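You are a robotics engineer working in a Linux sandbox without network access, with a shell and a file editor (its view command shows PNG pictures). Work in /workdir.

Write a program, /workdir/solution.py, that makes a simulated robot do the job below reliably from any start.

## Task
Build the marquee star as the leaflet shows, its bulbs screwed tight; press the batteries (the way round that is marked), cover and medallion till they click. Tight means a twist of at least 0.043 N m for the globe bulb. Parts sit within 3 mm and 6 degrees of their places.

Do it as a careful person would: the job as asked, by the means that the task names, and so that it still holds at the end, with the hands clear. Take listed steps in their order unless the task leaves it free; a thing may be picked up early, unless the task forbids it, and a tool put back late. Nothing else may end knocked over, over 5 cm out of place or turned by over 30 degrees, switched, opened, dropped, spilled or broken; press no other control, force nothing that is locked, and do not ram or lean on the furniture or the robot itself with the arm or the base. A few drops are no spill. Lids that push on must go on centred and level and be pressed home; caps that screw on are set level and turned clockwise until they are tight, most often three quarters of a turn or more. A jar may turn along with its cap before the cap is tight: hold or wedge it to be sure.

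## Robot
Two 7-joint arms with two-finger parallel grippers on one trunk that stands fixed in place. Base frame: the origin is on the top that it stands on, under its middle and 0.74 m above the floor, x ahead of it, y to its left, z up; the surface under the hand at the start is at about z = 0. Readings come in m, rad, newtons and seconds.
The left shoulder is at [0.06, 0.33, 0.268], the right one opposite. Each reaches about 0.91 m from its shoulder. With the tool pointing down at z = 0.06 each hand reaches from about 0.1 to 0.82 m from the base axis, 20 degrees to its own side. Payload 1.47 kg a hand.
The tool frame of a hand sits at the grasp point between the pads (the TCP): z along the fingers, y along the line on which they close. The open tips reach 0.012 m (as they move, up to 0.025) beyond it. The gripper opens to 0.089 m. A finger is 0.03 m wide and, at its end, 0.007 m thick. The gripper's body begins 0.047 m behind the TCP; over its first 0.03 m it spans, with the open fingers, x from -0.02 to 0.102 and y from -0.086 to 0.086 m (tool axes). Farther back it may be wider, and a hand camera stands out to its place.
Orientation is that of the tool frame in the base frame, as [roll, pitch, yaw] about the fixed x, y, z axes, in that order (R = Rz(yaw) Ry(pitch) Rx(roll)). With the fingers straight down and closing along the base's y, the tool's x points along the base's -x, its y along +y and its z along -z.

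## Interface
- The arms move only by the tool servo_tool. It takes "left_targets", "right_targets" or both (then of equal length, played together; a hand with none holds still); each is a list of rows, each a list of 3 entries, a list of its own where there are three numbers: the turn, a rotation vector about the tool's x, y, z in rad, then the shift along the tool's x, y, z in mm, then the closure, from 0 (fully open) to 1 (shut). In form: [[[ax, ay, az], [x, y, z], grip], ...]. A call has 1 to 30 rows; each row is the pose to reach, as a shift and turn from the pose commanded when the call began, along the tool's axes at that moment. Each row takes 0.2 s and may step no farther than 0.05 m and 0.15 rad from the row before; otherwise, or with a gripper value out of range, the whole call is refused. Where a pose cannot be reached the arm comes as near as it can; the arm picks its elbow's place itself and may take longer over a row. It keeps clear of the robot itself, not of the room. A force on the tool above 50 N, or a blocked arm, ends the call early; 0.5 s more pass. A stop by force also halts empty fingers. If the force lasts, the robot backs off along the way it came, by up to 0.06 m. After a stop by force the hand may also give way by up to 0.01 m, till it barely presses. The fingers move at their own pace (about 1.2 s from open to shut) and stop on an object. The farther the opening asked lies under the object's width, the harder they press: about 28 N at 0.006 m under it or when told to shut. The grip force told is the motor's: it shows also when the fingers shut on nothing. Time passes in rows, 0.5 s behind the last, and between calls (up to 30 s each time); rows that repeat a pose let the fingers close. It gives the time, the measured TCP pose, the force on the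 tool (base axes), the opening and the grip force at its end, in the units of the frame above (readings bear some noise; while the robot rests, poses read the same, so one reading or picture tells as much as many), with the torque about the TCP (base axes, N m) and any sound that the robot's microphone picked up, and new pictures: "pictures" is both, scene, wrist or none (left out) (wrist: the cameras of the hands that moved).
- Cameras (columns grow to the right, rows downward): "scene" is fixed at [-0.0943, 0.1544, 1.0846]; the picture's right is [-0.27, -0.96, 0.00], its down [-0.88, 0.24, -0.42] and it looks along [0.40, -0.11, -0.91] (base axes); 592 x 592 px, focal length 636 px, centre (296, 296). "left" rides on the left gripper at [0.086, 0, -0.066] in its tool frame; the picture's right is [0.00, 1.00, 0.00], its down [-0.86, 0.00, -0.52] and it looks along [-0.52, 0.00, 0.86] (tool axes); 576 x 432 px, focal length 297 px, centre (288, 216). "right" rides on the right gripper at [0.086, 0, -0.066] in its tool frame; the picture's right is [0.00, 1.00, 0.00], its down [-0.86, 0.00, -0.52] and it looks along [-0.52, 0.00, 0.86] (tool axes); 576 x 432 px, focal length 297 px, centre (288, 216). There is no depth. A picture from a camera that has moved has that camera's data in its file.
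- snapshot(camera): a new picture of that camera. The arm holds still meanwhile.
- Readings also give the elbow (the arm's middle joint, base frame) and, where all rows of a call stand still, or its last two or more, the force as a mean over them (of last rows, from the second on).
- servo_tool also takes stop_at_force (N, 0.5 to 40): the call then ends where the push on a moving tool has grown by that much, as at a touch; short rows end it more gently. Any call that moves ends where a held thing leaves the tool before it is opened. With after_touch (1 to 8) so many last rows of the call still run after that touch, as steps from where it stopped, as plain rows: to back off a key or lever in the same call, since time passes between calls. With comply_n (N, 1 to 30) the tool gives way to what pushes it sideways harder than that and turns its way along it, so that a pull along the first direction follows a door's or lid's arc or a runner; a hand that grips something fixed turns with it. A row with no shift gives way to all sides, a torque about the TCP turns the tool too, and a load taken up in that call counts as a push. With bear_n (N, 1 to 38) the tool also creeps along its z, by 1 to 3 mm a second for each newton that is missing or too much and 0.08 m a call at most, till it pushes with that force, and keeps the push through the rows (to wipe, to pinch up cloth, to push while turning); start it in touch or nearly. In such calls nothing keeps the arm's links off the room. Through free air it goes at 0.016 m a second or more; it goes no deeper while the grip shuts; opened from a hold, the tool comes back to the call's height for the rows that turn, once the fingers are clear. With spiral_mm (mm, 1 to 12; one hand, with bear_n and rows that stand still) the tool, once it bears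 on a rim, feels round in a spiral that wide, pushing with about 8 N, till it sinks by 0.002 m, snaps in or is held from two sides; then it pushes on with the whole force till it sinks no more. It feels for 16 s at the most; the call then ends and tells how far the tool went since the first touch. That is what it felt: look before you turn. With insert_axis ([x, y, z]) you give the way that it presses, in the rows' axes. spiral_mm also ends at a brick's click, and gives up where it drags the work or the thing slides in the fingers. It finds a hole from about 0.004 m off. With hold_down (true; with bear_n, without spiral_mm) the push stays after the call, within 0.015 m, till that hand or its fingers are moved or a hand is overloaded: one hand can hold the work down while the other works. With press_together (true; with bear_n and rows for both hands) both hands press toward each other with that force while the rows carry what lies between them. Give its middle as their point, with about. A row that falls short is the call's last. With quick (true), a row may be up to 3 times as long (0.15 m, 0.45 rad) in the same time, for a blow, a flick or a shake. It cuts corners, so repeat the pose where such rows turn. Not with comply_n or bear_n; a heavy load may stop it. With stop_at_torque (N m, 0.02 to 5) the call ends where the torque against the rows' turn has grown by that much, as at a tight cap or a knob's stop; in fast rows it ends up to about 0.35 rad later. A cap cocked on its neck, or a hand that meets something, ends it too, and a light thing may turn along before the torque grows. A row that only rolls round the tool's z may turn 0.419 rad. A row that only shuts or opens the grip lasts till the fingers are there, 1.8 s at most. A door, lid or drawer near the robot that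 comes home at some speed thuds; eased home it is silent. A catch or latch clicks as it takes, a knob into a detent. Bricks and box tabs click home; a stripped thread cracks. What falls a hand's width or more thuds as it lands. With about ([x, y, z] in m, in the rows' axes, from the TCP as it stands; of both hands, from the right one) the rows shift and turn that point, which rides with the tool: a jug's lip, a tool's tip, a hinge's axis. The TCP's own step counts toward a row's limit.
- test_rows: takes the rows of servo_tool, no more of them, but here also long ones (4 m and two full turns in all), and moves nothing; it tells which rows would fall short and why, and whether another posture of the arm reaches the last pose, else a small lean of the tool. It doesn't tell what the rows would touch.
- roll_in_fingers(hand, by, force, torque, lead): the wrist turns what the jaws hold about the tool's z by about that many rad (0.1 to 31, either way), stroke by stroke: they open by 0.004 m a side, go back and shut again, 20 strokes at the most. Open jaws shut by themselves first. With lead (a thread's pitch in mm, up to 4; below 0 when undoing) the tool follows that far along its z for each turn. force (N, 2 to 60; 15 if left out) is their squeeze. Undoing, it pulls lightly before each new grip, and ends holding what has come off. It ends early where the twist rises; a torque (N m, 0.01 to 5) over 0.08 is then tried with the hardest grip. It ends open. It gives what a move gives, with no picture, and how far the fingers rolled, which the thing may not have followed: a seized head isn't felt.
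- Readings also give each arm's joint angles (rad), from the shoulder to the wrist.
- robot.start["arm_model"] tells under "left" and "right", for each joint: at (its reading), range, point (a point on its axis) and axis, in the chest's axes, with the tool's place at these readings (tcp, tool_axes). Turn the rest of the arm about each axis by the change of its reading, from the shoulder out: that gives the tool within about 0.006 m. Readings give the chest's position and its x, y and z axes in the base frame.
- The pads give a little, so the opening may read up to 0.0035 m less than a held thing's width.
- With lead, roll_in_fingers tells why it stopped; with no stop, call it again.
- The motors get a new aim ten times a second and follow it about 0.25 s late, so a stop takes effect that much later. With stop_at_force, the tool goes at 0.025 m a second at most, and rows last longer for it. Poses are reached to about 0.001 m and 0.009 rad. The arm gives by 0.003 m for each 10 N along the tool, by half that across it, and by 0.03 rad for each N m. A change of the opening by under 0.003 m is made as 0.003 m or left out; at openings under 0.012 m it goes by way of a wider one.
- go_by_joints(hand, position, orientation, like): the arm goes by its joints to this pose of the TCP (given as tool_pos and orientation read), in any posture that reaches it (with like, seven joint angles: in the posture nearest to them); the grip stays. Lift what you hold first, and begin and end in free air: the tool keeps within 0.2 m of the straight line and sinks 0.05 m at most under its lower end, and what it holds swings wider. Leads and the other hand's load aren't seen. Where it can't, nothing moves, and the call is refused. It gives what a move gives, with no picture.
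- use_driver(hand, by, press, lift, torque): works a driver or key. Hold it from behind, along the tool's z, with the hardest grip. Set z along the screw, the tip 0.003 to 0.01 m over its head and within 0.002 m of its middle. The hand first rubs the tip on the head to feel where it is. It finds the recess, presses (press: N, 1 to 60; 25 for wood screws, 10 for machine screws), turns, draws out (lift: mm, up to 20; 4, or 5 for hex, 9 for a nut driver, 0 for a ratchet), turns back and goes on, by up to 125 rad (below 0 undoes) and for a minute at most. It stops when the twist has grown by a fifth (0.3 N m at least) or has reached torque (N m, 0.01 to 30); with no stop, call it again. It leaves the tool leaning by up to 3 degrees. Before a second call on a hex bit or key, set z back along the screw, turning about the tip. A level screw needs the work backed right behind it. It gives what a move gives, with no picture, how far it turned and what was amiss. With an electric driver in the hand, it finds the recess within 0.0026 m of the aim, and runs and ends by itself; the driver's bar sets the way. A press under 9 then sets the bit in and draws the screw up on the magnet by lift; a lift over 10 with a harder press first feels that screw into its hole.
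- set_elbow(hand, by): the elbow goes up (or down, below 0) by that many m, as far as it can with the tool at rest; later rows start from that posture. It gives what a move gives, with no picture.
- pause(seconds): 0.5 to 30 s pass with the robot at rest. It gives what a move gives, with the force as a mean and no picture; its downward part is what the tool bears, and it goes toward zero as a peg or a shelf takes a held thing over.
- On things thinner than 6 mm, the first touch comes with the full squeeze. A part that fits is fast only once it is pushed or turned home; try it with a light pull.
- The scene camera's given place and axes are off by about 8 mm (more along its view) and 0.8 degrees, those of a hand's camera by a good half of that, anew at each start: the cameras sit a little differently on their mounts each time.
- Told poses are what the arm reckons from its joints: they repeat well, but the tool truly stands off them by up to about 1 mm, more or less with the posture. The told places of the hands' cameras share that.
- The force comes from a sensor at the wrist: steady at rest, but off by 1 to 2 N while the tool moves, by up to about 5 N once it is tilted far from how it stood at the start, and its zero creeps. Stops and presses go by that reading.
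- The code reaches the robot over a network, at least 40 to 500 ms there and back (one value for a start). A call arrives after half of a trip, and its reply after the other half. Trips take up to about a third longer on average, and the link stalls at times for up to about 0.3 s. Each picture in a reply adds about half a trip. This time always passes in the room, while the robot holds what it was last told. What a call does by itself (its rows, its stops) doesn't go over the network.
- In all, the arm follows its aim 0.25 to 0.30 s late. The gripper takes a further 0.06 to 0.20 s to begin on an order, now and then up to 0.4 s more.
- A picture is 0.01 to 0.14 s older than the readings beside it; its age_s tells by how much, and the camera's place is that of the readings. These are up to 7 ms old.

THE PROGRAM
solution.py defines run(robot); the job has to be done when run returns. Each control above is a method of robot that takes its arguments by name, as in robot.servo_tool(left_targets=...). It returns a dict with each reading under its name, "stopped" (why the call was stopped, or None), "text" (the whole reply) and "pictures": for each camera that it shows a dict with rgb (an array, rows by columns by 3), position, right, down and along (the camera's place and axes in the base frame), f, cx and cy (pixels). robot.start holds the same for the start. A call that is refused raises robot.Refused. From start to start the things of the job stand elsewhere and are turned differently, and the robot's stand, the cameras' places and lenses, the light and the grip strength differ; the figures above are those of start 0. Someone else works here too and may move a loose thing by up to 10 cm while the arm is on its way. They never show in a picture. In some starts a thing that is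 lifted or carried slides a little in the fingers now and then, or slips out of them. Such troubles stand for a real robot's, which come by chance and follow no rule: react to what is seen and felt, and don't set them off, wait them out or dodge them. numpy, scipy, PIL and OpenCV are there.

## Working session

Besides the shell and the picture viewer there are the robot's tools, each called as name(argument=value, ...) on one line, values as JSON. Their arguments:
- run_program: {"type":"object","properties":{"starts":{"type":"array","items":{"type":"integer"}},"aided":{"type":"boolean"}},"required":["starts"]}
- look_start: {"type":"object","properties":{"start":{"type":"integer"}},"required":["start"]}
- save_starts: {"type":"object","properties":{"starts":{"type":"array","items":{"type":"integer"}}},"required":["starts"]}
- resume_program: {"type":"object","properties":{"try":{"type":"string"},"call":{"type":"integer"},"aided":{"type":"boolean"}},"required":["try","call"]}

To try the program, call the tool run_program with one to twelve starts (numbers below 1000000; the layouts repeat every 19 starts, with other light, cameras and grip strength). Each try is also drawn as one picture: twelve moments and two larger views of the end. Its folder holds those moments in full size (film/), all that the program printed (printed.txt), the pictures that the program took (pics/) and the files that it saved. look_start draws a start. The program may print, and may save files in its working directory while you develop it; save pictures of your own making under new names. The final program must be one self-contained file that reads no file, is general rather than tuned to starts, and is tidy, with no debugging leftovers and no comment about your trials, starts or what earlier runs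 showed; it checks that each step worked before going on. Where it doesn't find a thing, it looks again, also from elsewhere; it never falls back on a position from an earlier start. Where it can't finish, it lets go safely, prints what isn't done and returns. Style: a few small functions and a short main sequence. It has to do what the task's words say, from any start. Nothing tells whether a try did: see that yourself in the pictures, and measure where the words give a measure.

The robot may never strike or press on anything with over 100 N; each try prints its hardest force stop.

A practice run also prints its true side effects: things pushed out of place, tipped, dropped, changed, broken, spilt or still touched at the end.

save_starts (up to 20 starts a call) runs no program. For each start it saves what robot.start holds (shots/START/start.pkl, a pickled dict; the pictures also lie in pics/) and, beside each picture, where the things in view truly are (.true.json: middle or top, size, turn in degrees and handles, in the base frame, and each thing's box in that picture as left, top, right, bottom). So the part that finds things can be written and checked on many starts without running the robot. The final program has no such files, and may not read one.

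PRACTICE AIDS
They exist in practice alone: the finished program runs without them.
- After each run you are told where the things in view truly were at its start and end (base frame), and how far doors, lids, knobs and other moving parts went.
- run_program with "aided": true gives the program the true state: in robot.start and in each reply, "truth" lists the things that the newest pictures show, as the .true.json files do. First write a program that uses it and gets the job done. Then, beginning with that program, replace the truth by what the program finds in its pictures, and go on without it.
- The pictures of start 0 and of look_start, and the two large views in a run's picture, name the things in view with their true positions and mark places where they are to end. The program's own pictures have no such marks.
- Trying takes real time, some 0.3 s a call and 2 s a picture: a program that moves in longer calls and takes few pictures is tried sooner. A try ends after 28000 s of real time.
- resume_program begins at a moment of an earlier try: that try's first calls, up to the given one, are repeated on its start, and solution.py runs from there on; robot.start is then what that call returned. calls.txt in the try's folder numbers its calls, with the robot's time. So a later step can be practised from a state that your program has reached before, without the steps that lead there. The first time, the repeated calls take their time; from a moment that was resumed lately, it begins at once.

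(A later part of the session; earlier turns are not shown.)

run_program(starts=[56,57,58,59,60,61,62,63,64,65,68,72], aided=false)

```text
start 56: the program ran to its end; ended at 1620 s after 966 calls; force stops 0; side effects: none; picture: runs/021_start56/film.png
truly, at the start (base frame, m): star shell middle [0.371, 0.125, 0.021], turned -91.0 degrees; star face middle [0.328, 0.472, 0.01], turned -69.0 degrees; battery middle [0.145, -0.098, 0.011], turned -94.0 degrees; battery middle [0.191, -0.101, 0.011], turned 86.0 degrees; battery cover middle [0.198, -0.337, 0.008], turned -20.0 degrees; globe bulb middle [0.472, -0.242, 0.016], turned -126.0 degrees; globe bulb middle [0.168, 0.118, 0.016], turned -106.0 degrees; globe bulb middle [0.25, -0.214, 0.016], turned 52.0 degrees; globe bulb middle [0.476, -0.047, 0.016], turned 53.0 degrees; globe bulb middle [0.075, -0.147, 0.016], turned 10.0 degrees; medallion middle [0.376, -0.296, 0.013], turned 104.0 degrees; bulb holder middle [0.382, -0.155, 0.01], turned -90.0 degrees; leaflet middle [0.631, 0.088, 0.133], turned -87.0 degrees; battery rest middle [0.168, -0.1, 0.004], turned -94.0 degrees
truly, at the end (base frame, m): star shell middle [0.373, 0.125, 0.021], turned -95.0 degrees; star face middle [0.351, 0.135, 0.038], turned 49.0 degrees; globe bulb middle [0.376, 0.056, 0.051], turned -14.0 degrees; globe bulb middle [0.388, 0.193, 0.051], turned 110.0 degrees; globe bulb middle [0.306, 0.174, 0.051], turned -44.0 degrees; globe bulb middle [0.298, 0.09, 0.051], turned -44.0 degrees; globe bulb middle [0.432, 0.12, 0.051], turned 18.0 degrees; medallion middle [0.36, 0.127, 0.044], turned 173.0 degrees; leaflet middle [0.631, 0.088, 0.133], turned -87.0 degrees; bulb holder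 middle [0.382, -0.155, 0.01], turned -90.0 degrees; battery rest middle [0.168, -0.099, 0.004], turned -94.0 degrees
Setback: the cover does not go into its place
Not done: nothing

start 57: the program ran to its end; ended at 1306 s after 778 calls; force stops 0; side effects: none; picture: runs/021_start57/film.png
truly, at the start (base frame, m): star shell middle [0.345, 0.17, 0.021], turned -90.0 degrees; star face middle [0.335, 0.465, 0.01], turned -175.0 degrees; battery middle [0.171, -0.027, 0.011], turned -110.0 degrees; battery middle [0.215, -0.043, 0.011], turned 70.0 degrees; battery cover middle [0.249, -0.186, 0.008], turned 22.0 degrees; globe bulb middle [0.477, -0.29, 0.016], turned -126.0 degrees; globe bulb middle [0.108, -0.165, 0.016], turned -127.0 degrees; globe bulb middle [0.29, -0.367, 0.016], turned -95.0 degrees; globe bulb middle [0.381, 0.025, 0.022], turned 111.0 degrees; globe bulb middle [0.175, -0.326, 0.016], turned -114.0 degrees; medallion middle [0.597, -0.133, 0.013], turned 59.0 degrees; bulb holder middle [0.382, -0.105, 0.01], turned -90.0 degrees; leaflet middle [0.632, 0.203, 0.133], turned -83.0 degrees; battery rest middle [0.193, -0.035, 0.004], turned -110.0 degrees
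truly, at the end (base frame, m): star shell middle [0.343, 0.171, 0.021], turned -96.0 degrees; star face middle [0.322, 0.18, 0.038], turned 48.0 degrees; globe bulb middle [0.268, 0.135, 0.051], turned -135.0 degrees; globe bulb middle [0.345, 0.101, 0.051], turned -87.0 degrees; globe bulb middle [0.276, 0.22, 0.051], turned -177.0 degrees; globe bulb middle [0.359, 0.238, 0.051], turned 129.0 degrees; globe bulb middle [0.402, 0.165, 0.051], turned -75.0 degrees; medallion middle [0.33, 0.172, 0.044], turned -55.0 degrees; battery rest middle [0.192, -0.035, 0.004], turned -110.0 degrees; leaflet middle [0.632, 0.203, 0.133], turned -83.0 degrees; bulb holder middle [0.382, -0.105, 0.01], turned -90.0 degrees
Not done: nothing

start 58: the program ran to its end; ended at 1434 s after 862 calls; force stops 0; side effects: none; picture: runs/021_start58/film.png
truly, at the start (base frame, m): star shell middle [0.296, -0.151, 0.021], turned -91.0 degrees; star face middle [0.213, 0.129, 0.01], turned -97.0 degrees; battery middle [0.218, -0.355, 0.011], turned -88.0 degrees; battery middle [0.264, -0.353, 0.011], turned 92.0 degrees; battery cover middle [0.207, -0.472, 0.008], turned -132.0 degrees; globe bulb middle [0.498, -0.33, 0.016], turned -107.0 degrees; globe bulb middle [0.214, -0.641, 0.016], turned -72.0 degrees; globe bulb middle [0.522, -0.465, 0.016], turned 122.0 degrees; globe bulb middle [0.412, -0.372, 0.036], turned -90.0 degrees; globe bulb middle [0.517, -0.41, 0.016], turned -157.0 degrees; medallion middle [0.324, -0.552, 0.013], turned 28.0 degrees; leaflet middle [0.555, -0.021, 0.133], turned -87.0 degrees; bulb holder middle [0.382, -0.405, 0.01], turned -90.0 degrees; battery rest middle [0.241, -0.354, 0.004], turned -88.0 degrees
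truly, at the end (base frame, m): star shell middle [0.296, -0.153, 0.021], turned -95.0 degrees; star face middle [0.295, -0.152, 0.038], turned -95.0 degrees; globe bulb middle [0.222, -0.189, 0.051], turned -23.0 degrees; globe bulb middle [0.3, -0.222, 0.051], turned -157.0 degrees; globe bulb middle [0.229, -0.105, 0.051], turned -93.0 degrees; globe bulb middle [0.312, -0.086, 0.051], turned 25.0 degrees; globe bulb middle [0.355, -0.158, 0.051], turned -86.0 degrees; medallion middle [0.283, -0.151, 0.044], turned -30.0 degrees; battery rest middle [0.24, -0.355, 0.004], turned -89.0 degrees; leaflet middle [0.555, -0.021, 0.133], turned -87.0 degrees; bulb holder middle [0.381, -0.404, 0.01], turned -90.0 degrees
Not done: nothing

start 59: the program ran to its end; ended at 1842 s after 994 calls; force stops 0; side effects: none; picture: runs/021_start59/film.png
truly, at the start (base frame, m): star shell middle [0.292, 0.251, 0.021], turned 9.0 degrees; star face middle [0.233, 0.551, 0.01], turned -164.0 degrees; battery cover middle [0.204, -0.095, 0.008], turned -33.0 degrees; globe bulb middle [0.211, -0.189, 0.016], turned -31.0 degrees; globe bulb middle [0.027, 0.133, 0.016], turned 129.0 degrees; globe bulb middle [0.322, -0.278, 0.016], turned 3.0 degrees; globe bulb middle [0.445, -0.11, 0.016], turned -74.0 degrees; globe bulb middle [0.083, -0.183, 0.016], turned 95.0 degrees; medallion middle [0.098, -0.11, 0.013], turned 156.0 degrees; leaflet middle [0.588, 0.318, 0.133], turned -88.0 degrees; bulb holder middle [0.332, -0.055, 0.01], turned -90.0 degrees; battery rest middle [0.201, 0.028, 0.004], turned -81.0 degrees
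truly, at the end (base frame, m): star shell middle [0.296, 0.256, 0.021], turned -1.0 degrees; star face middle [0.304, 0.233, 0.038], turned -145.0 degrees; globe bulb middle [0.337, 0.184, 0.051], turned 50.0 degrees; globe bulb middle [0.298, 0.315, 0.051], turned 12.0 degrees; globe bulb middle [0.365, 0.264, 0.051], turned 85.0 degrees; globe bulb middle [0.252, 0.186, 0.051], turned 9.0 degrees; globe bulb middle [0.228, 0.267, 0.051], turned 119.0 degrees; medallion middle [0.297, 0.243, 0.044], turned -44.0 degrees; battery rest middle [0.201, 0.028, 0.004], turned -81.0 degrees; leaflet middle [0.588, 0.318, 0.133], turned -88.0 degrees; bulb holder middle [0.332, -0.055, 0.01], turned -90.0 degrees
Setback: the left arm can't get there
Not done: nothing

start 60: the program ran to its end; ended at 1351 s after 849 calls; force stops 0; side effects: none; picture: runs/021_start60/film.png
truly, at the start (base frame, m): star shell middle [0.521, 0.087, 0.021], turned -77.0 degrees; star face middle [0.826, -0.015, 0.01], turned 0.0 degrees; battery middle [0.271, 0.076, 0.011], turned 177.0 degrees; battery middle [0.268, 0.03, 0.011], turned -3.0 degrees; battery cover middle [0.148, 0.173, 0.008], turned -80.0 degrees; globe bulb middle [0.031, 0.118, 0.016], turned -120.0 degrees; globe bulb middle [0.324, 0.187, 0.016], turned -87.0 degrees; globe bulb middle [0.192, 0.001, 0.022], turned 94.0 degrees; globe bulb middle [0.441, -0.111, 0.016], turned 178.0 degrees; globe bulb middle [0.279, -0.214, 0.016], turned -74.0 degrees; medallion middle [0.188, -0.239, 0.013], turned 67.0 degrees; leaflet middle [0.581, -0.303, 0.133], turned -176.0 degrees; battery rest middle [0.27, 0.053, 0.004], turned 177.0 degrees; bulb holder middle [0.182, -0.074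, 0.01], turned 176.0 degrees
truly, at the end (base frame, m): star shell middle [0.518, 0.087, 0.021], turned -83.0 degrees; star face middle [0.495, 0.092, 0.038], turned 61.0 degrees; globe bulb middle [0.453, 0.036, 0.051], turned 174.0 degrees; globe bulb middle [0.442, 0.12, 0.051], turned 132.0 degrees; globe bulb middle [0.576, 0.095, 0.051], turned 133.0 degrees; globe bulb middle [0.518, 0.156, 0.051], turned -17.0 degrees; globe bulb middle [0.536, 0.021, 0.051], turned -156.0 degrees; medallion middle [0.505, 0.086, 0.044], turned -160.0 degrees; battery rest middle [0.27, 0.054, 0.004], turned 177.0 degrees; bulb holder middle [0.18, -0.074, 0.01], turned 176.0 degrees; leaflet middle [0.581, -0.303, 0.133], turned -176.0 degrees
Not done: nothing

start 61: the program ran to its end; ended at 1498 s after 860 calls; force stops 0; side effects: none; picture: runs/021_start61/film.png
truly, at the start (base frame, m): star shell middle [0.197, 0.135, 0.021], turned 177.0 degrees; star face middle [0.314, 0.448, 0.01], turned -72.0 degrees; battery middle [0.146, -0.045, 0.011], turned -100.0 degrees; battery middle [0.191, -0.053, 0.011], turned 80.0 degrees; battery cover middle [0.144, -0.162, 0.008], turned -57.0 degrees; globe bulb middle [0.375, 0.048, 0.016], turned 115.0 degrees; globe bulb middle [0.495, -0.27, 0.016], turned -87.0 degrees; globe bulb middle [0.406, -0.338, 0.016], turned 146.0 degrees; medallion middle [0.019, -0.185, 0.013], turned 90.0 degrees; leaflet middle [0.589, 0.048, 0.133], turned -94.0 degrees; bulb holder middle [0.332, -0.155, 0.01], turned -90.0 degrees; battery rest middle [0.168, -0.049, 0.004], turned -100.0 degrees
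truly, at the end (base frame, m): star shell middle [0.194, 0.137, 0.021], turned 173.0 degrees; star face middle [0.194, 0.138, 0.038], turned 173.0 degrees; globe bulb middle [0.261, 0.119, 0.051], turned -6.0 degrees; globe bulb middle [0.125, 0.137, 0.051], turned 104.0 degrees; globe bulb middle [0.162, 0.213, 0.051], turned -179.0 degrees; globe bulb middle [0.246, 0.202, 0.051], turned -119.0 degrees; globe bulb middle [0.187, 0.078, 0.051], turned -150.0 degrees; medallion middle [0.196, 0.15, 0.044], turned -10.0 degrees; battery rest middle [0.167, -0.049, 0.004], turned -100.0 degrees; bulb holder middle [0.332, -0.155, 0.01], turned -90.0 degrees; leaflet middle [0.589, 0.048, 0.133], turned -94.0 degrees
Not done: nothing

start 62: the program ran to its end; ended at 1529 s after 809 calls; force stops 0; side effects: none; picture: runs/021_start62/film.png
truly, at the start (base frame, m): star shell middle [0.307, 0.228, 0.021], turned -105.0 degrees; star face middle [0.26, 0.598, 0.01], turned -114.0 degrees; battery middle [0.176, -0.024, 0.011], turned -57.0 degrees; battery middle [0.214, 0.001, 0.011], turned 123.0 degrees; battery cover middle [0.058, 0.195, 0.008], turned -103.0 degrees; globe bulb middle [0.337, -0.308, 0.016], turned 17.0 degrees; globe bulb middle [0.431, -0.124, 0.016], turned -134.0 degrees; globe bulb middle [0.456, -0.205, 0.016], turned 63.0 degrees; globe bulb middle [0.192, -0.236, 0.016], turned -85.0 degrees; globe bulb middle [0.108, -0.124, 0.016], turned -158.0 degrees; medallion middle [0.087, -0.009, 0.013], turned -12.0 degrees; leaflet middle [0.582, 0.245, 0.133], turned -87.0 degrees; bulb holder middle [0.332, -0.055, 0.01], turned -90.0 degrees; battery rest middle [0.195, -0.011, 0.004], turned -57.0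 degrees
truly, at the end (base frame, m): star shell middle [0.31, 0.223, 0.021], turned -113.0 degrees; star face middle [0.287, 0.225, 0.038], turned 103.0 degrees; globe bulb middle [0.228, 0.211, 0.051], turned -63.0 degrees; globe bulb middle [0.261, 0.289, 0.051], turned 179.0 degrees; globe bulb middle [0.292, 0.156, 0.051], turned -26.0 degrees; globe bulb middle [0.365, 0.2, 0.051], turned -10.0 degrees; globe bulb middle [0.345, 0.282, 0.051], turned 6.0 degrees; medallion middle [0.299, 0.228, 0.044], turned -66.0 degrees; leaflet middle [0.582, 0.245, 0.133], turned -87.0 degrees; battery rest middle [0.194, -0.012, 0.004], turned -57.0 degrees; bulb holder middle [0.332, -0.056, 0.01], turned -90.0 degrees
Not done: nothing

start 63: the program ran to its end; ended at 1314 s after 780 calls; force stops 0; side effects: none; picture: runs/021_start63/film.png
truly, at the start (base frame, m): star shell middle [0.348, 0.16, 0.021], turned -90.0 degrees; star face middle [0.291, 0.487, 0.01], turned -176.0 degrees; battery middle [0.163, -0.042, 0.011], turned -95.0 degrees; battery middle [0.209, -0.046, 0.011], turned 85.0 degrees; battery cover middle [0.155, 0.156, 0.008], turned -123.0 degrees; globe bulb middle [0.352, -0.273, 0.017], turned -172.0 degrees; globe bulb middle [0.145, 0.046, 0.016], turned -64.0 degrees; globe bulb middle [0.491, -0.168, 0.016], turned -179.0 degrees; globe bulb middle [0.497, 0.022, 0.017], turned -99.0 degrees; globe bulb middle [0.139, -0.154, 0.016], turned 176.0 degrees; medallion middle [0.531, -0.1, 0.013], turned -16.0 degrees; bulb holder middle [0.382, -0.105, 0.01], turned -90.0 degrees; leaflet middle [0.636, 0.267, 0.133], turned -92.0 degrees; battery rest middle [0.186, -0.044, 0.004], turned -95.0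 degrees
truly, at the end (base frame, m): star shell middle [0.347, 0.163, 0.021], turned -95.0 degrees; star face middle [0.339, 0.175, 0.038], turned -23.0 degrees; globe bulb middle [0.28, 0.212, 0.051], turned -120.0 degrees; globe bulb middle [0.406, 0.157, 0.051], turned 166.0 degrees; globe bulb middle [0.272, 0.127, 0.051], turned 122.0 degrees; globe bulb middle [0.363, 0.23, 0.051], turned -44.0 degrees; globe bulb middle [0.35, 0.094, 0.051], turned -171.0 degrees; medallion middle [0.334, 0.164, 0.044], turned -21.0 degrees; battery rest middle [0.187, -0.044, 0.004], turned -95.0 degrees; bulb holder middle [0.382, -0.105, 0.01], turned -90.0 degrees; leaflet middle [0.636, 0.267, 0.133], turned -92.0 degrees
Not done: nothing

start 64: the program ran to its end; ended at 1288 s after 774 calls; force stops 0; side effects: none; picture: runs/021_start64/film.png
truly, at the start (base frame, m): star shell middle [0.358, 0.241, 0.021], turned -87.0 degrees; star face middle [0.236, 0.533, 0.01], turned 1.0 degrees; battery middle [0.242, 0.055, 0.011], turned -95.0 degrees; battery middle [0.288, 0.051, 0.011], turned 85.0 degrees; battery cover middle [0.098, 0.056, 0.008], turned -24.0 degrees; globe bulb middle [0.137, 0.185, 0.016], turned -90.0 degrees; globe bulb middle [0.242, -0.073, 0.016], turned -10.0 degrees; globe bulb middle [0.293, -0.228, 0.016], turned -54.0 degrees; globe bulb middle [0.537, -0.046, 0.016], turned -11.0 degrees; globe bulb middle [0.098, -0.074, 0.016], turned 73.0 degrees; medallion middle [0.382, -0.272, 0.013], turned -123.0 degrees; leaflet middle [0.63, 0.23, 0.133], turned -85.0 degrees; bulb holder middle [0.382, -0.055, 0.01], turned -90.0 degrees; battery rest middle [0.265, 0.053, 0.004], turned -95.0 degrees
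truly, at the end (base frame, m): star shell middle [0.361, 0.237, 0.021], turned -93.0 degrees; star face middle [0.351, 0.226, 0.038], turned -165.0 degrees; globe bulb middle [0.292, 0.283, 0.051], turned 139.0 degrees; globe bulb middle [0.42, 0.233, 0.051], turned -72.0 degrees; globe bulb middle [0.287, 0.199, 0.051], turned -54.0 degrees; globe bulb middle [0.366, 0.168, 0.051], turned -12.0 degrees; globe bulb middle [0.374, 0.305, 0.051], turned -115.0 degrees; medallion middle [0.348, 0.238, 0.044], turned -54.0 degrees; battery rest middle [0.266, 0.053, 0.004], turned -95.0 degrees; leaflet middle [0.63, 0.23, 0.133], turned -85.0 degrees; bulb holder middle [0.382, -0.055, 0.01], turned -90.0 degrees
Not done: nothing

start 65: the program ran to its end; ended at 2057 s after 1276 calls; force stops 0; side effects: none; picture: runs/021_start65/film.png
truly, at the start (base frame, m): star shell middle [0.353, 0.176, 0.021], turned -89.0 degrees; star face middle [0.314, 0.512, 0.01], turned -4.0 degrees; battery middle [0.169, -0.04, 0.011], turned -125.0 degrees; battery middle [0.207, -0.066, 0.011], turned 55.0 degrees; battery cover middle [0.124, -0.181, 0.008], turned -92.0 degrees; globe bulb middle [0.17, -0.274, 0.016], turned 173.0 degrees; globe bulb middle [0.563, -0.082, 0.016], turned 118.0 degrees; globe bulb middle [0.445, 0.003, 0.017], turned 77.0 degrees; globe bulb middle [0.45, -0.136, 0.016], turned -92.0 degrees; globe bulb middle [0.315, -0.301, 0.016], turned -45.0 degrees; medallion middle [0.107, 0.16, 0.013], turned -151.0 degrees; bulb holder middle [0.369, -0.103, 0.01], turned -93.0 degrees; leaflet middle [0.641, 0.181, 0.133], turned -85.0 degrees; battery rest middle [0.188, -0.053, 0.004], turned -125.0 degrees
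truly, at the end (base frame, m): star shell middle [0.358, 0.17, 0.021], turned -96.0 degrees; star face middle [0.357, 0.17, 0.038], turned -96.0 degrees; globe bulb middle [0.282, 0.135, 0.051], turned -61.0 degrees; globe bulb middle [0.416, 0.164, 0.051], turned 93.0 degrees; globe bulb middle [0.374, 0.237, 0.051], turned -94.0 degrees; globe bulb middle [0.291, 0.22, 0.051], turned 70.0 degrees; globe bulb middle [0.36, 0.101, 0.051], turned -32.0 degrees; medallion middle [0.345, 0.171, 0.044], turned 58.0 degrees; leaflet middle [0.642, 0.185, 0.133], turned -85.0 degrees; bulb holder middle [0.369, -0.104, 0.01], turned -93.0 degrees; battery rest middle [0.188, -0.053, 0.004], turned -125.0 degrees
Setback: the bulb does not go into its place
Setback: the bulb does not go into its place
Not done: nothing

start 68: the program ran to its end; ended at 1690 s after 831 calls; force stops 1, the hardest at 50 N; side effects: none; picture: runs/021_start68/film.png
truly, at the start (base frame, m): star shell middle [0.314, 0.229, 0.021], turned -86.0 degrees; star face middle [0.216, 0.535, 0.01], turned 96.0 degrees; battery middle [0.116, 0.022, 0.011], turned -108.0 degrees; battery middle [0.16, 0.008, 0.011], turned 72.0 degrees; battery cover middle [0.052, -0.123, 0.008], turned 60.0 degrees; globe bulb middle [0.119, 0.111, 0.016], turned 1.0 degrees; globe bulb middle [0.44, 0.012, 0.016], turned -87.0 degrees; globe bulb middle [0.225, -0.125, 0.016], turned -85.0 degrees; globe bulb middle [0.33, -0.257, 0.016], turned 178.0 degrees; globe bulb middle [0.144, -0.209, 0.016], turned 26.0 degrees; medallion middle [0.23, -0.175, 0.013], turned -1.0 degrees; bulb holder middle [0.332, -0.055, 0.01], turned -90.0 degrees; leaflet middle [0.591, 0.252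, 0.133], turned -93.0 degrees; battery rest middle [0.138, 0.015, 0.004], turned -108.0 degrees
truly, at the end (base frame, m): star shell middle [0.315, 0.225, 0.021], turned -90.0 degrees; star face middle [0.294, 0.232, 0.038], turned 54.0 degrees; globe bulb middle [0.244, 0.183, 0.051], turned 38.0 degrees; globe bulb middle [0.325, 0.294, 0.051], turned -51.0 degrees; globe bulb middle [0.325, 0.157, 0.051], turned -31.0 degrees; globe bulb middle [0.244, 0.268, 0.051], turned 61.0 degrees; globe bulb middle [0.375, 0.225, 0.051], turned 75.0 degrees; medallion middle [0.303, 0.225, 0.044], turned -63.0 degrees; leaflet middle [0.591, 0.252, 0.133], turned -93.0 degrees; battery rest middle [0.138, 0.015, 0.004], turned -108.0 degrees; bulb holder middle [0.332, -0.056, 0.01], turned -90.0 degrees
Not done: nothing

start 72: the program ran to its end; ended at 2345 s after 1142 calls; force stops 0; side effects: none; picture: runs/021_start72/film.png
truly, at the start (base frame, m): star shell middle [0.295, 0.22, 0.021], turned -90.0 degrees; star face middle [0.269, 0.524, 0.01], turned -151.0 degrees; battery middle [0.163, 0.033, 0.011], turned -107.0 degrees; battery middle [0.207, 0.02, 0.011], turned 73.0 degrees; battery cover middle [0.092, 0.199, 0.008], turned 30.0 degrees; globe bulb middle [0.273, -0.274, 0.016], turned -86.0 degrees; globe bulb middle [0.252, -0.091, 0.022], turned 175.0 degrees; globe bulb middle [0.243, 0.051, 0.017], turned 169.0 degrees; globe bulb middle [0.414, 0.005, 0.016], turned -124.0 degrees; globe bulb middle [0.418, -0.122, 0.022], turned -4.0 degrees; medallion middle [0.169, -0.227, 0.013], turned -92.0 degrees; bulb holder middle [0.326, -0.05, 0.01], turned -80.0 degrees; leaflet middle [0.576, 0.305, 0.133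], turned -83.0 degrees; battery rest middle [0.185, 0.026, 0.004], turned -107.0 degrees
truly, at the end (base frame, m): star shell middle [0.293, 0.219, 0.021], turned -97.0 degrees; star face middle [0.271, 0.215, 0.038], turned 119.0 degrees; globe bulb middle [0.218, 0.186, 0.051], turned -49.0 degrees; globe bulb middle [0.228, 0.27, 0.051], turned 98.0 degrees; globe bulb middle [0.311, 0.286, 0.051], turned 113.0 degrees; globe bulb middle [0.352, 0.212, 0.051], turned 60.0 degrees; globe bulb middle [0.294, 0.15, 0.051], turned 81.0 degrees; medallion middle [0.281, 0.221, 0.044], turned 171.0 degrees; battery rest middle [0.185, 0.026, 0.004], turned -107.0 degrees; leaflet middle [0.576, 0.305, 0.133], turned -83.0 degrees; bulb holder middle [0.326, -0.05, 0.01], turned -80.0 degrees
Setback: the left arm can't get there
Not done: nothing
```

```bash
cd /workdir && cat tmp/d.sh; for s in 56 59 65 68 72; do echo "== $s"; grep -E "SETBACK|REFUSED|shift_one|put_away|NO GRIP|CRASH|above 50|force|thud|leant|END" runs/021_start$s/dev.txt | grep -v "grown" | cut -c1-190 | head -24; done
```

```text
#!/bin/bash
# compact log
sed -e 's/ row [0-9]* ([a-z]* hand): the \([a-z]*\) .*/ STOP \1/' -e "s/[{}']//g" -e 's/stop_at_//g' -e 's/  */ /g' -e 's/-0\. /0 /g' -e 's/ 0\. / 0 /g' -e 's/ True//' runs/$1/dev.txt | awk -v a=${2:-0} -v b=${3:-99999} '$1>=a && $1<=b' | cut -c1-150
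== 56
 75  122     l {'stop_at_force': 3} z 39.5 w 13.6 F 0.1 -0.8 -0.9 Tz 0.0 q7 -0.93 row 12 (left hand): the force on the tool changed by as much as was asked; 
 83  131     l {'stop_at_force': 3} z 48.4 w 0.0 F 0.1 -0.3 0.2 Tz 0.0 q7 -0.96 row 11 (left hand): the force on the tool changed by as much as was asked; 
105  166     l {'stop_at_force': 3} z 39.1 w 13.6 F 0.3 0.2 0.4 Tz 0.01 q7 2.17 row 13 (left hand): the force on the tool changed by as much as was asked; 
113  176     l {'stop_at_force': 3} z 48.2 w 0.0 F 0.0 -0.1 0.9 Tz 0.0 q7 2.15 row 12 (left hand): the force on the tool changed by as much as was asked; 
131  203   NO GRIP w 72.1
158  247     l {'stop_at_force': 3} z 53.9 w 58.0 F 0.4 0.0 1.4 Tz 0.02 q7 2.68 row 4 (left hand): the force on the tool changed by as much as was asked; t
161  250     l {'stop_at_force': 3} z 53.9 w 58.0 F 0.6 0.4 1.3 Tz 0.04 q7 2.68 row 4 (left hand): the force on the tool changed by as much as was asked; t
164  254     l {'stop_at_force': 3} z 54.3 w 58.0 F 0.4 0.1 1.4 Tz 0.02 q7 2.70 row 4 (left hand): the force on the tool changed by as much as was asked; t
167  257     l {'stop_at_force': 3} z 50.2 w 58.0 F 0.5 0.0 0.9 Tz 0.02 q7 2.69 row 6 (left hand): the force on the tool changed by as much as was asked; t
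170  261     l {'stop_at_force': 3} z 53.9 w 58.0 F 0.6 0.3 1.3 Tz 0.03 q7 2.68 row 4 (left hand): the force on the tool changed by as much as was asked; t
173  264     l {'stop_at_force': 3} z 50.2 w 58.0 F 0.5 -0.7 1.1 Tz 0.03 q7 2.69 row 7 (left hand): the force on the tool changed by as much as was asked; t
183  279     l {'stop_at_force': 3} z 53.7 w 58.0 F 0.5 -0.1 1.2 Tz 0.03 q7 2.68 row 4 (left hand): the force on the tool changed by as much as was asked; t
186  282     l {'stop_at_force': 3} z 53.8 w 58.0 F 0.7 0.2 1.7 Tz 0.04 q7 2.69 row 4 (left hand): the force on the tool changed by as much as was asked; t
189  286     l {'stop_at_force': 3} z 53.7 w 58.0 F 0.5 0.5 1.3 Tz 0.03 q7 2.68 row 4 (left hand): the force on the tool changed by as much as was asked; t
192  290     l {'stop_at_force': 3} z 50.1 w 58.0 F 0.0 -0.8 1.1 Tz 0.05 q7 2.69 row 7 (left hand): the force on the tool changed by as much as was asked; t
195  293     l {'stop_at_force': 3} z 53.6 w 58.0 F 0.8 0.1 1.1 Tz 0.05 q7 2.68 row 4 (left hand): the force on the tool changed by as much as was asked; t
198  297     l {'stop_at_force': 3} z 50.4 w 58.0 F 0.5 -0.7 1.1 Tz 0.06 q7 2.69 row 7 (left hand): the force on the tool changed by as much as was asked; t
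208  312     l {'stop_at_force': 3} z 53.8 w 58.0 F 0.8 0.1 1.5 Tz 0.05 q7 2.68 row 4 (left hand): the force on the tool changed by as much as was asked; t
211  315     l {'stop_at_force': 3} z 54.0 w 58.0 F 0.9 0.3 1.2 Tz 0.06 q7 2.68 row 3 (left hand): the force on the tool changed by as much as was asked; t
214  318     l {'stop_at_force': 3} z 53.8 w 58.0 F 0.9 0.2 1.2 Tz 0.06 q7 2.68 row 4 (left hand): the force on the tool changed by as much as was asked; t
217  322     l {'stop_at_force': 3} z 50.1 w 58.0 F 0.6 -1.0 1.1 Tz 0.06 q7 2.69 row 7 (left hand): the force on the tool changed by as much as was asked; t
220  325     l {'stop_at_force': 3} z 54.1 w 58.0 F 0.8 0.0 1.3 Tz 0.05 q7 2.68 row 4 (left hand): the force on the tool changed by as much as was asked; t
223  329     l {'stop_at_force': 3} z 50.4 w 58.0 F 0.4 -0.3 1.4 Tz 0.03 q7 2.69 row 7 (left hand): the force on the tool changed by as much as was asked; t
233  344     l {'stop_at_force': 3} z 53.9 w 58.0 F 0.8 0.4 1.6 Tz 0.04 q7 2.69 row 4 (left hand): the force on the tool changed by as much as was asked; t
== 59
 81  145     r {'stop_at_force': 3} z 38.9 w 13.7 F 0.0 0.3 -0.8 Tz -0.02 q7 -2.11 row 13 (right hand): the force on the tool changed by as much as was asked;
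 89  155     r {'stop_at_force': 3} z 48.4 w 0.0 F 0.1 0.5 0.4 Tz 0.0 q7 -2.13 row 13 (right hand): the force on the tool changed by as much as was asked;
174  284     r {'stop_at_force': 3} z 38.7 w 13.7 F 0.3 0.6 -0.5 Tz -0.02 q7 1.03 row 13 (right hand): the force on the tool changed by as much as was asked;
182  294     r {'stop_at_force': 3} z 48.4 w 0.0 F 0.0 -0.3 0.1 Tz -0.01 q7 1.04 row 13 (right hand): the force on the tool changed by as much as was asked;
216  352     r {'stop_at_force': 3} z 36.6 w 57.8 F -0.2 -0.5 1.2 Tz -0.01 q7 -2.13 row 15 (right hand): the force on the tool changed by as much as was asked;
224  364     r {'stop_at_force': 3} z 50.0 w 0.0 F 0.1 0.0 1.0 Tz -0.01 q7 -2.13 row 12 (right hand): the force on the tool changed by as much as was asked;
251  413     l {'stop_at_force': 3} z 58.2 w 25.8 F 0.4 0.1 -0.6 Tz 0.0 q7 -2.00 row 12 (left hand): the force on the tool changed by as much as was asked; 
277  459     r {'stop_at_force': 3} z 58.7 w 39.1 F 0.8 -0.7 0.7 Tz -0.06 q7 0.33 row 12 (right hand): the force on the tool changed by as much as was asked;
299  494     r {'stop_at_force': 3} z 81.7 w 38.4 F 0.3 0.0 0.4 Tz -0.02 q7 2.26 row 14 (right hand): the force on the tool changed by as much as was asked;
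385  652     l {'stop_at_force': 3} z 59.2 w 38.0 F 0.1 -0.1 0.7 Tz 0.01 q7 -0.38 row 12 (left hand): the force on the tool changed by as much as was asked; 
411  693     r {'stop_at_force': 3} z 82.2 w 39.5 F 0.7 0.4 0.5 Tz -0.01 q7 -2.19 row 15 (right hand): the force on the tool changed by as much as was asked;
473  804 == shift_one
494  850     l {'stop_at_force': 3} z 35.2 w 38.0 F 0.5 0.2 0.3 Tz -0.02 q7 -1.85 row 12 (left hand): the force on the tool changed by as much as was asked; 
508  890 SETBACK in stand_bulb : the left arm can't get there
509  894 == put_away
509  894 SETBACK in stand_bulb : the left arm can't get there
513  905     l {'stop_at_force': 3} z 39.5 w 39.1 F 0.0 0.5 0.7 Tz -0.01 q7 0.87 row 12 (left hand): the force on the tool changed by as much as was asked; 
580 1033     r {'stop_at_force': 3} z 57.0 w 38.8 F -0.3 -0.6 0.5 Tz -0.03 q7 -0.32 row 12 (right hand): the force on the tool changed by as much as was asked;
602 1067     r {'stop_at_force': 3} z 86.7 w 39.5 F 0.6 -1.1 0.1 Tz -0.04 q7 2.56 row 11 (right hand): the force on the tool changed by as much as was asked;
605 1072     r {'stop_at_force': 3} z 88.0 w 39.5 F 0.1 -1.2 0.2 Tz -0.03 q7 2.56 row 9 (right hand): the force on the tool changed by as much as was asked; 
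608 1076     r {'stop_at_force': 3} z 90.1 w 39.5 F 0.0 -0.6 0.7 Tz -0.04 q7 2.56 row 9 (right hand): the force on the tool changed by as much as was asked; 
611 1082     r {'stop_at_force': 3} z 82.1 w 39.5 F 0.1 -0.5 -0.3 Tz -0.03 q7 2.55 row 13 (right hand): the force on the tool changed by as much as was asked;
667 1184 == shift_one
687 1229     l {'stop_at_force': 3} z 37.5 w 38.4 F 0.2 -0.3 0.0 Tz 0.0 q7 2.42 row 10 (left hand): the force on the tool changed by as much as was asked; 
== 65
 75  112     l {'stop_at_force': 3} z 38.9 w 13.7 F 0.9 -0.4 -1.1 Tz 0.01 q7 -1.05 row 13 (left hand): the force on the tool changed by as much as was asked; 
 83  122     l {'stop_at_force': 3} z 47.3 w 0.0 F 0.4 -0.2 -0.2 Tz 0.01 q7 -1.06 row 12 (left hand): the force on the tool changed by as much as was asked; 
105  159     l {'stop_at_force': 3} z 39.2 w 13.7 F 1.0 -0.5 -0.9 Tz 0.02 q7 2.05 row 12 (left hand): the force on the tool changed by as much as was asked; 
113  168     l {'stop_at_force': 3} z 47.7 w 0.0 F 0.7 -0.2 0.4 Tz 0.02 q7 2.11 row 12 (left hand): the force on the tool changed by as much as was asked; 
138  206     l {'stop_at_force': 3} z 40.8 w 57.6 F 0.1 -0.1 1.1 Tz 0.03 q7 -0.66 row 14 (left hand): the force on the tool changed by as much as was asked; 
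146  216     l {'stop_at_force': 3} z 49.3 w 0.0 F 0.3 -0.3 0.7 Tz 0.04 q7 -1.05 row 12 (left hand): the force on the tool changed by as much as was asked; 
168  245     l {'stop_at_force': 3} z 60.7 w 26.0 F 0.3 -0.5 0.3 Tz 0.03 q7 0.88 row 13 (left hand): the force on the tool changed by as much as was asked; 
193  283     r {'stop_at_force': 3} z 59.8 w 39.1 F -0.6 0.4 0.2 Tz 0.04 q7 -0.45 row 13 (right hand): the force on the tool changed by as much as was asked;
215  312     r {'stop_at_force': 3} z 80.8 w 39.1 F 0.2 0.6 0.0 Tz 0.01 q7 2.03 row 13 (right hand): the force on the tool changed by as much as was asked;
394  614 SETBACK in stand_bulb : the bulb does not go into its place
395  617 == put_away
412  648     r {'stop_at_force': 3} z 49.2 w 37.9 F 0.2 -0.1 -0.6 Tz -0.01 q7 -0.46 row 15 (right hand): the force on the tool changed by as much as was asked;
456  719     r {'stop_at_force': 3} z 49.4 w 37.9 F 0.6 -0.3 -0.4 Tz 0.03 q7 -0.81 row 15 (right hand): the force on the tool changed by as much as was asked;
471  746     r {'stop_at_force': 3} z 49.4 w 37.9 F 0.8 -0.4 -0.7 Tz 0.0 q7 -0.79 row 15 (right hand): the force on the tool changed by as much as was asked;
490  778     r {'stop_at_force': 3} z 48.8 w 37.9 F 0.8 -0.8 0.4 Tz 0.03 q7 -0.79 row 15 (right hand): the force on the tool changed by as much as was asked;
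498  790 SETBACK in stand_bulb : the bulb does not go into its place
575  923     l {'stop_at_force': 3} z 58.7 w 38.9 F 0.6 -0.4 0.3 Tz -0.02 q7 0.41 row 14 (left hand): the force on the tool changed by as much as was asked; 
600  958     r {'stop_at_force': 3} z 87.2 w 39.1 F 1.2 -0.4 -1.0 Tz 0.04 q7 2.46 row 10 (right hand): the force on the tool changed by as much as was asked;
603  963     r {'stop_at_force': 3} z 82.6 w 39.1 F 0.5 -0.7 -0.1 Tz 0.05 q7 2.46 row 12 (right hand): the force on the tool changed by as much as was asked;
675 1073   NO GRIP w 54.0
698 1106     r {'stop_at_force': 3} z 52.6 w 39.1 F -0.1 -0.1 -0.1 Tz 0.03 q7 0.13 row 15 (right hand): the force on the tool changed by as much as was asked;
770 1223     r {'stop_at_force': 3} z 52.5 w 37.9 F 0.2 -0.1 -0.2 Tz 0.03 q7 0.14 row 15 (right hand): the force on the tool changed by as much as was asked;
773 1229     r {'stop_at_force': 3} z 52.4 w 37.9 F 0.3 0.1 -0.2 Tz 0.05 q7 0.13 row 15 (right hand): the force on the tool changed by as much as was asked;
776 1234     r {'stop_at_force': 3} z 52.5 w 37.9 F 0.5 -0.3 0.2 Tz 0.03 q7 0.14 row 15 (right hand): the force on the tool changed by as much as was asked;
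== 68
 78  152     r {'stop_at_force': 3} z 46.7 w 13.5 F 0.1 0.2 0.1 Tz -0.02 q7 2.69 row 7 (right hand): the force on the tool changed by as much as was asked; 
 86  164     r {'stop_at_force': 3} z 48.7 w 0.0 F -0.2 0.3 0.6 Tz -0.01 q7 2.69 row 12 (right hand): the force on the tool changed by as much as was asked;
112  219     l {'stop_at_force': 3} z 45.8 w 13.9 F 0.2 0.0 -1.4 Tz 0.04 q7 -2.07 row 13 (left hand): the force on the tool changed by as much as was asked; 
120  232     l {'stop_at_force': 3} z 49.0 w 0.0 F -0.1 -0.1 0.1 Tz 0.0 q7 -1.11 row 11 (left hand): the force on the tool changed by as much as was asked; 
146  276     l {'stop_at_force': 3} z 41.5 w 57.8 F -0.1 0.2 1.0 Tz 0.0 q7 -1.13 row 10 (left hand): the force on the tool changed by as much as was asked; 
149  280     l {'stop_at_force': 3} z 51.8 w 57.8 F -1.2 -0.5 0.4 Tz 0.02 q7 -1.11 row 3 (left hand): the force on the tool changed by as much as was asked; t
152  285     l {'stop_at_force': 3} z 41.5 w 57.8 F 0.1 -1.2 0.7 Tz 0.0 q7 -1.12 row 10 (left hand): the force on the tool changed by as much as was asked; 
155  289     l {'stop_at_force': 3} z 52.1 w 57.8 F -0.3 -0.3 -0.1 Tz 0.0 q7 -1.11 row 3 (left hand): the force on the tool changed by as much as was asked; t
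158  293     l {'stop_at_force': 3} z 51.7 w 57.8 F -1.2 -0.6 0.0 Tz 0.02 q7 -1.12 row 3 (left hand): the force on the tool changed by as much as was asked; t
161  299     l {'stop_at_force': 3} z 43.3 w 57.8 F 0.0 -0.4 0.3 Tz 0.0 q7 -1.11 row 9 (left hand): the force on the tool changed by as much as was asked; t
171  318     l {'stop_at_force': 3} z 41.2 w 57.8 F 0.1 -0.2 1.0 Tz 0.0 q7 -1.09 row 14 (left hand): the force on the tool changed by as much as was asked; 
179  330     l {'stop_at_force': 3} z 50.6 w 0.0 F -0.3 -0.2 1.0 Tz 0.01 q7 -1.09 row 11 (left hand): the force on the tool changed by as much as was asked; 
201  367     l {'stop_at_force': 3} z 65.8 w 25.7 F -0.2 0.0 -0.6 Tz 0.02 q7 -0.58 row 7 (left hand): the force on the tool changed by as much as was asked; t
204  371     l {'stop_at_force': 3} z 72.1 w 25.7 F -0.5 -0.4 0.7 Tz 0.04 q7 -0.58 row 3 (left hand): the force on the tool changed by as much as was asked; t
207  377     l {'stop_at_force': 3} z 59.0 w 25.7 F -0.1 -0.8 0.2 Tz 0.0 q7 -0.58 row 13 (left hand): the force on the tool changed by as much as was asked; 
223  413 REFUSED go_by_joints left load True room 30 30 self 27 21 q [ 1.9 -0.4  0.4  2.9 -0.6  1.1  2.5] -> [ 1.8 -0.6 -0.   3.  -0.8  1.3  0.3]
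223  413 REFUSED go_by_joints left load True room 30 19 self 20 30 q [ 1.9 -0.4  0.4  2.9 -0.6  1.1  2.5] -> [ 0.9 -0.3  0.5  3.  -0.8  1.4  0.4]
223  413 REFUSED go_by_joints left load True room 30 30 self 18 29 q [ 1.9 -0.4  0.4  2.9 -0.6  1.1  2.5] -> [ 1.1 -0.6  0.5  3.  -0.4  1.1  0.6]
232  518     l {'stop_at_force': 3} z 61.2 w 38.3 F 0.3 -0.7 0.1 Tz -0.04 q7 1.13 row 12 (left hand): the force on the tool changed by as much as was asked; 
257  566     r {'stop_at_force': 3} z 82.8 w 39.3 F -0.1 0.4 1.0 Tz -0.01 q7 -0.91 row 13 (right hand): the force on the tool changed by as much as was asked;
332  717     r {'stop_at_force': 3} z 59.2 w 39.6 F 0.2 0.4 1.3 Tz 0.02 q7 0.38 row 13 (right hand): the force on the tool changed by as much as was asked;
354  760     r {'stop_at_force': 3} z 82.4 w 39.6 F 0.1 1.1 0.9 Tz -0.02 q7 2.59 row 15 (right hand): the force on the tool changed by as much as was asked;
432  918     r {'stop_at_force': 3} z 60.5 w 39.3 F 0.3 0.6 1.0 Tz -0.04 q7 -0.17 row 13 (right hand): the force on the tool changed by as much as was asked;
454  957     r {'stop_at_force': 3} z 82.5 w 39.6 F 0.2 0.7 0.9 Tz -0.04 q7 2.41 row 14 (right hand): the force on the tool changed by as much as was asked;
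== 72
 78  160     r {'stop_at_force': 3} z 38.7 w 13.6 F 0.4 0.8 0.0 Tz 0.01 q7 -0.35 row 12 (right hand): the force on the tool changed by as much as was asked;
 86  172     r {'stop_at_force': 3} z 48.7 w 0.0 F 0.1 0.7 0.2 Tz 0.01 q7 -0.35 row 11 (right hand): the force on the tool changed by as much as was asked;
108  219     r {'stop_at_force': 3} z 39.3 w 13.9 F -0.2 0.8 -0.6 Tz 0.01 q7 2.68 row 12 (right hand): the force on the tool changed by as much as was asked;
116  231     r {'stop_at_force': 3} z 49.0 w 0.0 F -0.1 0.6 0.3 Tz 0.0 q7 2.72 row 11 (right hand): the force on the tool changed by as much as was asked;
130  266 REFUSED go_by_joints left load False room 30 30 self 30 11 q [ 0.5 -0.8  0.6  2.3 -3.  -1.5  1.8] -> [ 0.6 -0.5  1.   2.8 -2.9 -0.8  1.8]
130  266 REFUSED go_by_joints left load False room 30 30 self 30 17 q [ 0.5 -0.8  0.6  2.3 -3.  -1.5  1.8] -> [ 0.7 -0.7  0.7  2.7 -2.9 -1.1  1.8]
131  269 REFUSED go_by_joints left load False room 30 30 self 30 11 q [ 0.5 -0.8  0.6  2.3 -3.  -1.5  1.8] -> [ 0.6 -0.5  1.   2.8 -2.9 -0.8  1.8]
133  273 REFUSED go_by_joints left load False room 30 30 self 30 11 q [ 0.3 -0.8  0.5  2.  -3.  -1.6  1.8] -> [ 0.6 -0.5  1.   2.8 -2.9 -0.8  1.8]
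137  282 REFUSED go_by_joints left load False room 30 30 self 30 5 q [ 0.5 -0.3  0.3  2.7 -2.1 -0.3  0.9] -> [ 0.6 -0.5  1.   2.8 -2.9 -0.8  1.8]
147  333 REFUSED go_by_joints left load False room 30 30 self 30 11 q [ 0.6 -0.8  0.6  2.3 -3.  -1.5 -1.3] -> [ 0.6 -0.5  1.   2.8 -2.9 -0.8 -1.3]
148  335 REFUSED go_by_joints left load False room 30 30 self 30 17 q [ 0.6 -0.8  0.6  2.3 -3.  -1.5 -1.3] -> [ 0.7 -0.7  0.7  2.7 -2.9 -1.1 -1.3]
150  338 REFUSED go_by_joints left load False room 30 30 self 30 11 q [ 0.6 -0.8  0.6  2.3 -3.  -1.5 -1.3] -> [ 0.6 -0.5  1.   2.8 -2.9 -0.8 -1.3]
159  358 REFUSED go_by_joints left load False room 30 30 self 30 11 q [ 0.6 -0.8  0.6  2.3 -3.  -1.5 -1.3] -> [ 0.6 -0.5  1.   2.8 -2.9 -0.8 -1.3]
162  364 REFUSED go_by_joints left load False room 30 30 self 30 11 q [ 0.5 -0.6  0.4  2.5 -2.6 -0.7 -0.7] -> [ 0.6 -0.5  1.   2.8 -2.9 -0.8 -1.3]
188  450 SETBACK in fit_cover : the left arm can't get there
189  484 == put_away
189  484 REFUSED go_by_joints left load True room 30 30 self 10 30 q [ 1.5 -0.8  0.6  2.8 -0.1  1.5  2.4] -> [ 0.5 -1.  -0.2  2.8 -0.2  1.5  0.6]
189  484 REFUSED go_by_joints left load True room 30 30 self 13 30 q [ 1.5 -0.8  0.6  2.8 -0.1  1.5  2.4] -> [ 1.4 -0.9 -0.   2.8  0.3  1.4  0.6]
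196  529     l {'stop_at_force': 3} z 34.3 w 57.7 F -0.4 0.6 1.1 Tz 0.03 q7 -2.56 row 11 (left hand): the force on the tool changed by as much as was asked; 
270  688     l {'stop_at_force': 3} z 55.8 w 57.7 F -0.5 0.2 -0.2 Tz 0.04 q7 -0.78 row 5 (left hand): the force on the tool changed by as much as was asked; t
273  692     l {'stop_at_force': 3} z 57.5 w 57.7 F 0.1 0.3 1.1 Tz 0.02 q7 -0.77 row 4 (left hand): the force on the tool changed by as much as was asked; t
276  697     l {'stop_at_force': 3} z 53.2 w 57.7 F 0.7 -0.1 -1.3 Tz 0.11 q7 -0.76 row 8 (left hand): the force on the tool changed by as much as was asked; t
279  702     l {'stop_at_force': 3} z 57.6 w 57.7 F 0.0 0.0 0.7 Tz 0.03 q7 -0.78 row 4 (left hand): the force on the tool changed by as much as was asked; t
282  706     l {'stop_at_force': 3} z 57.4 w 57.7 F 0.1 -0.1 0.2 Tz 0.02 q7 -0.78 row 4 (left hand): the force on the tool changed by as much as was asked; t
```

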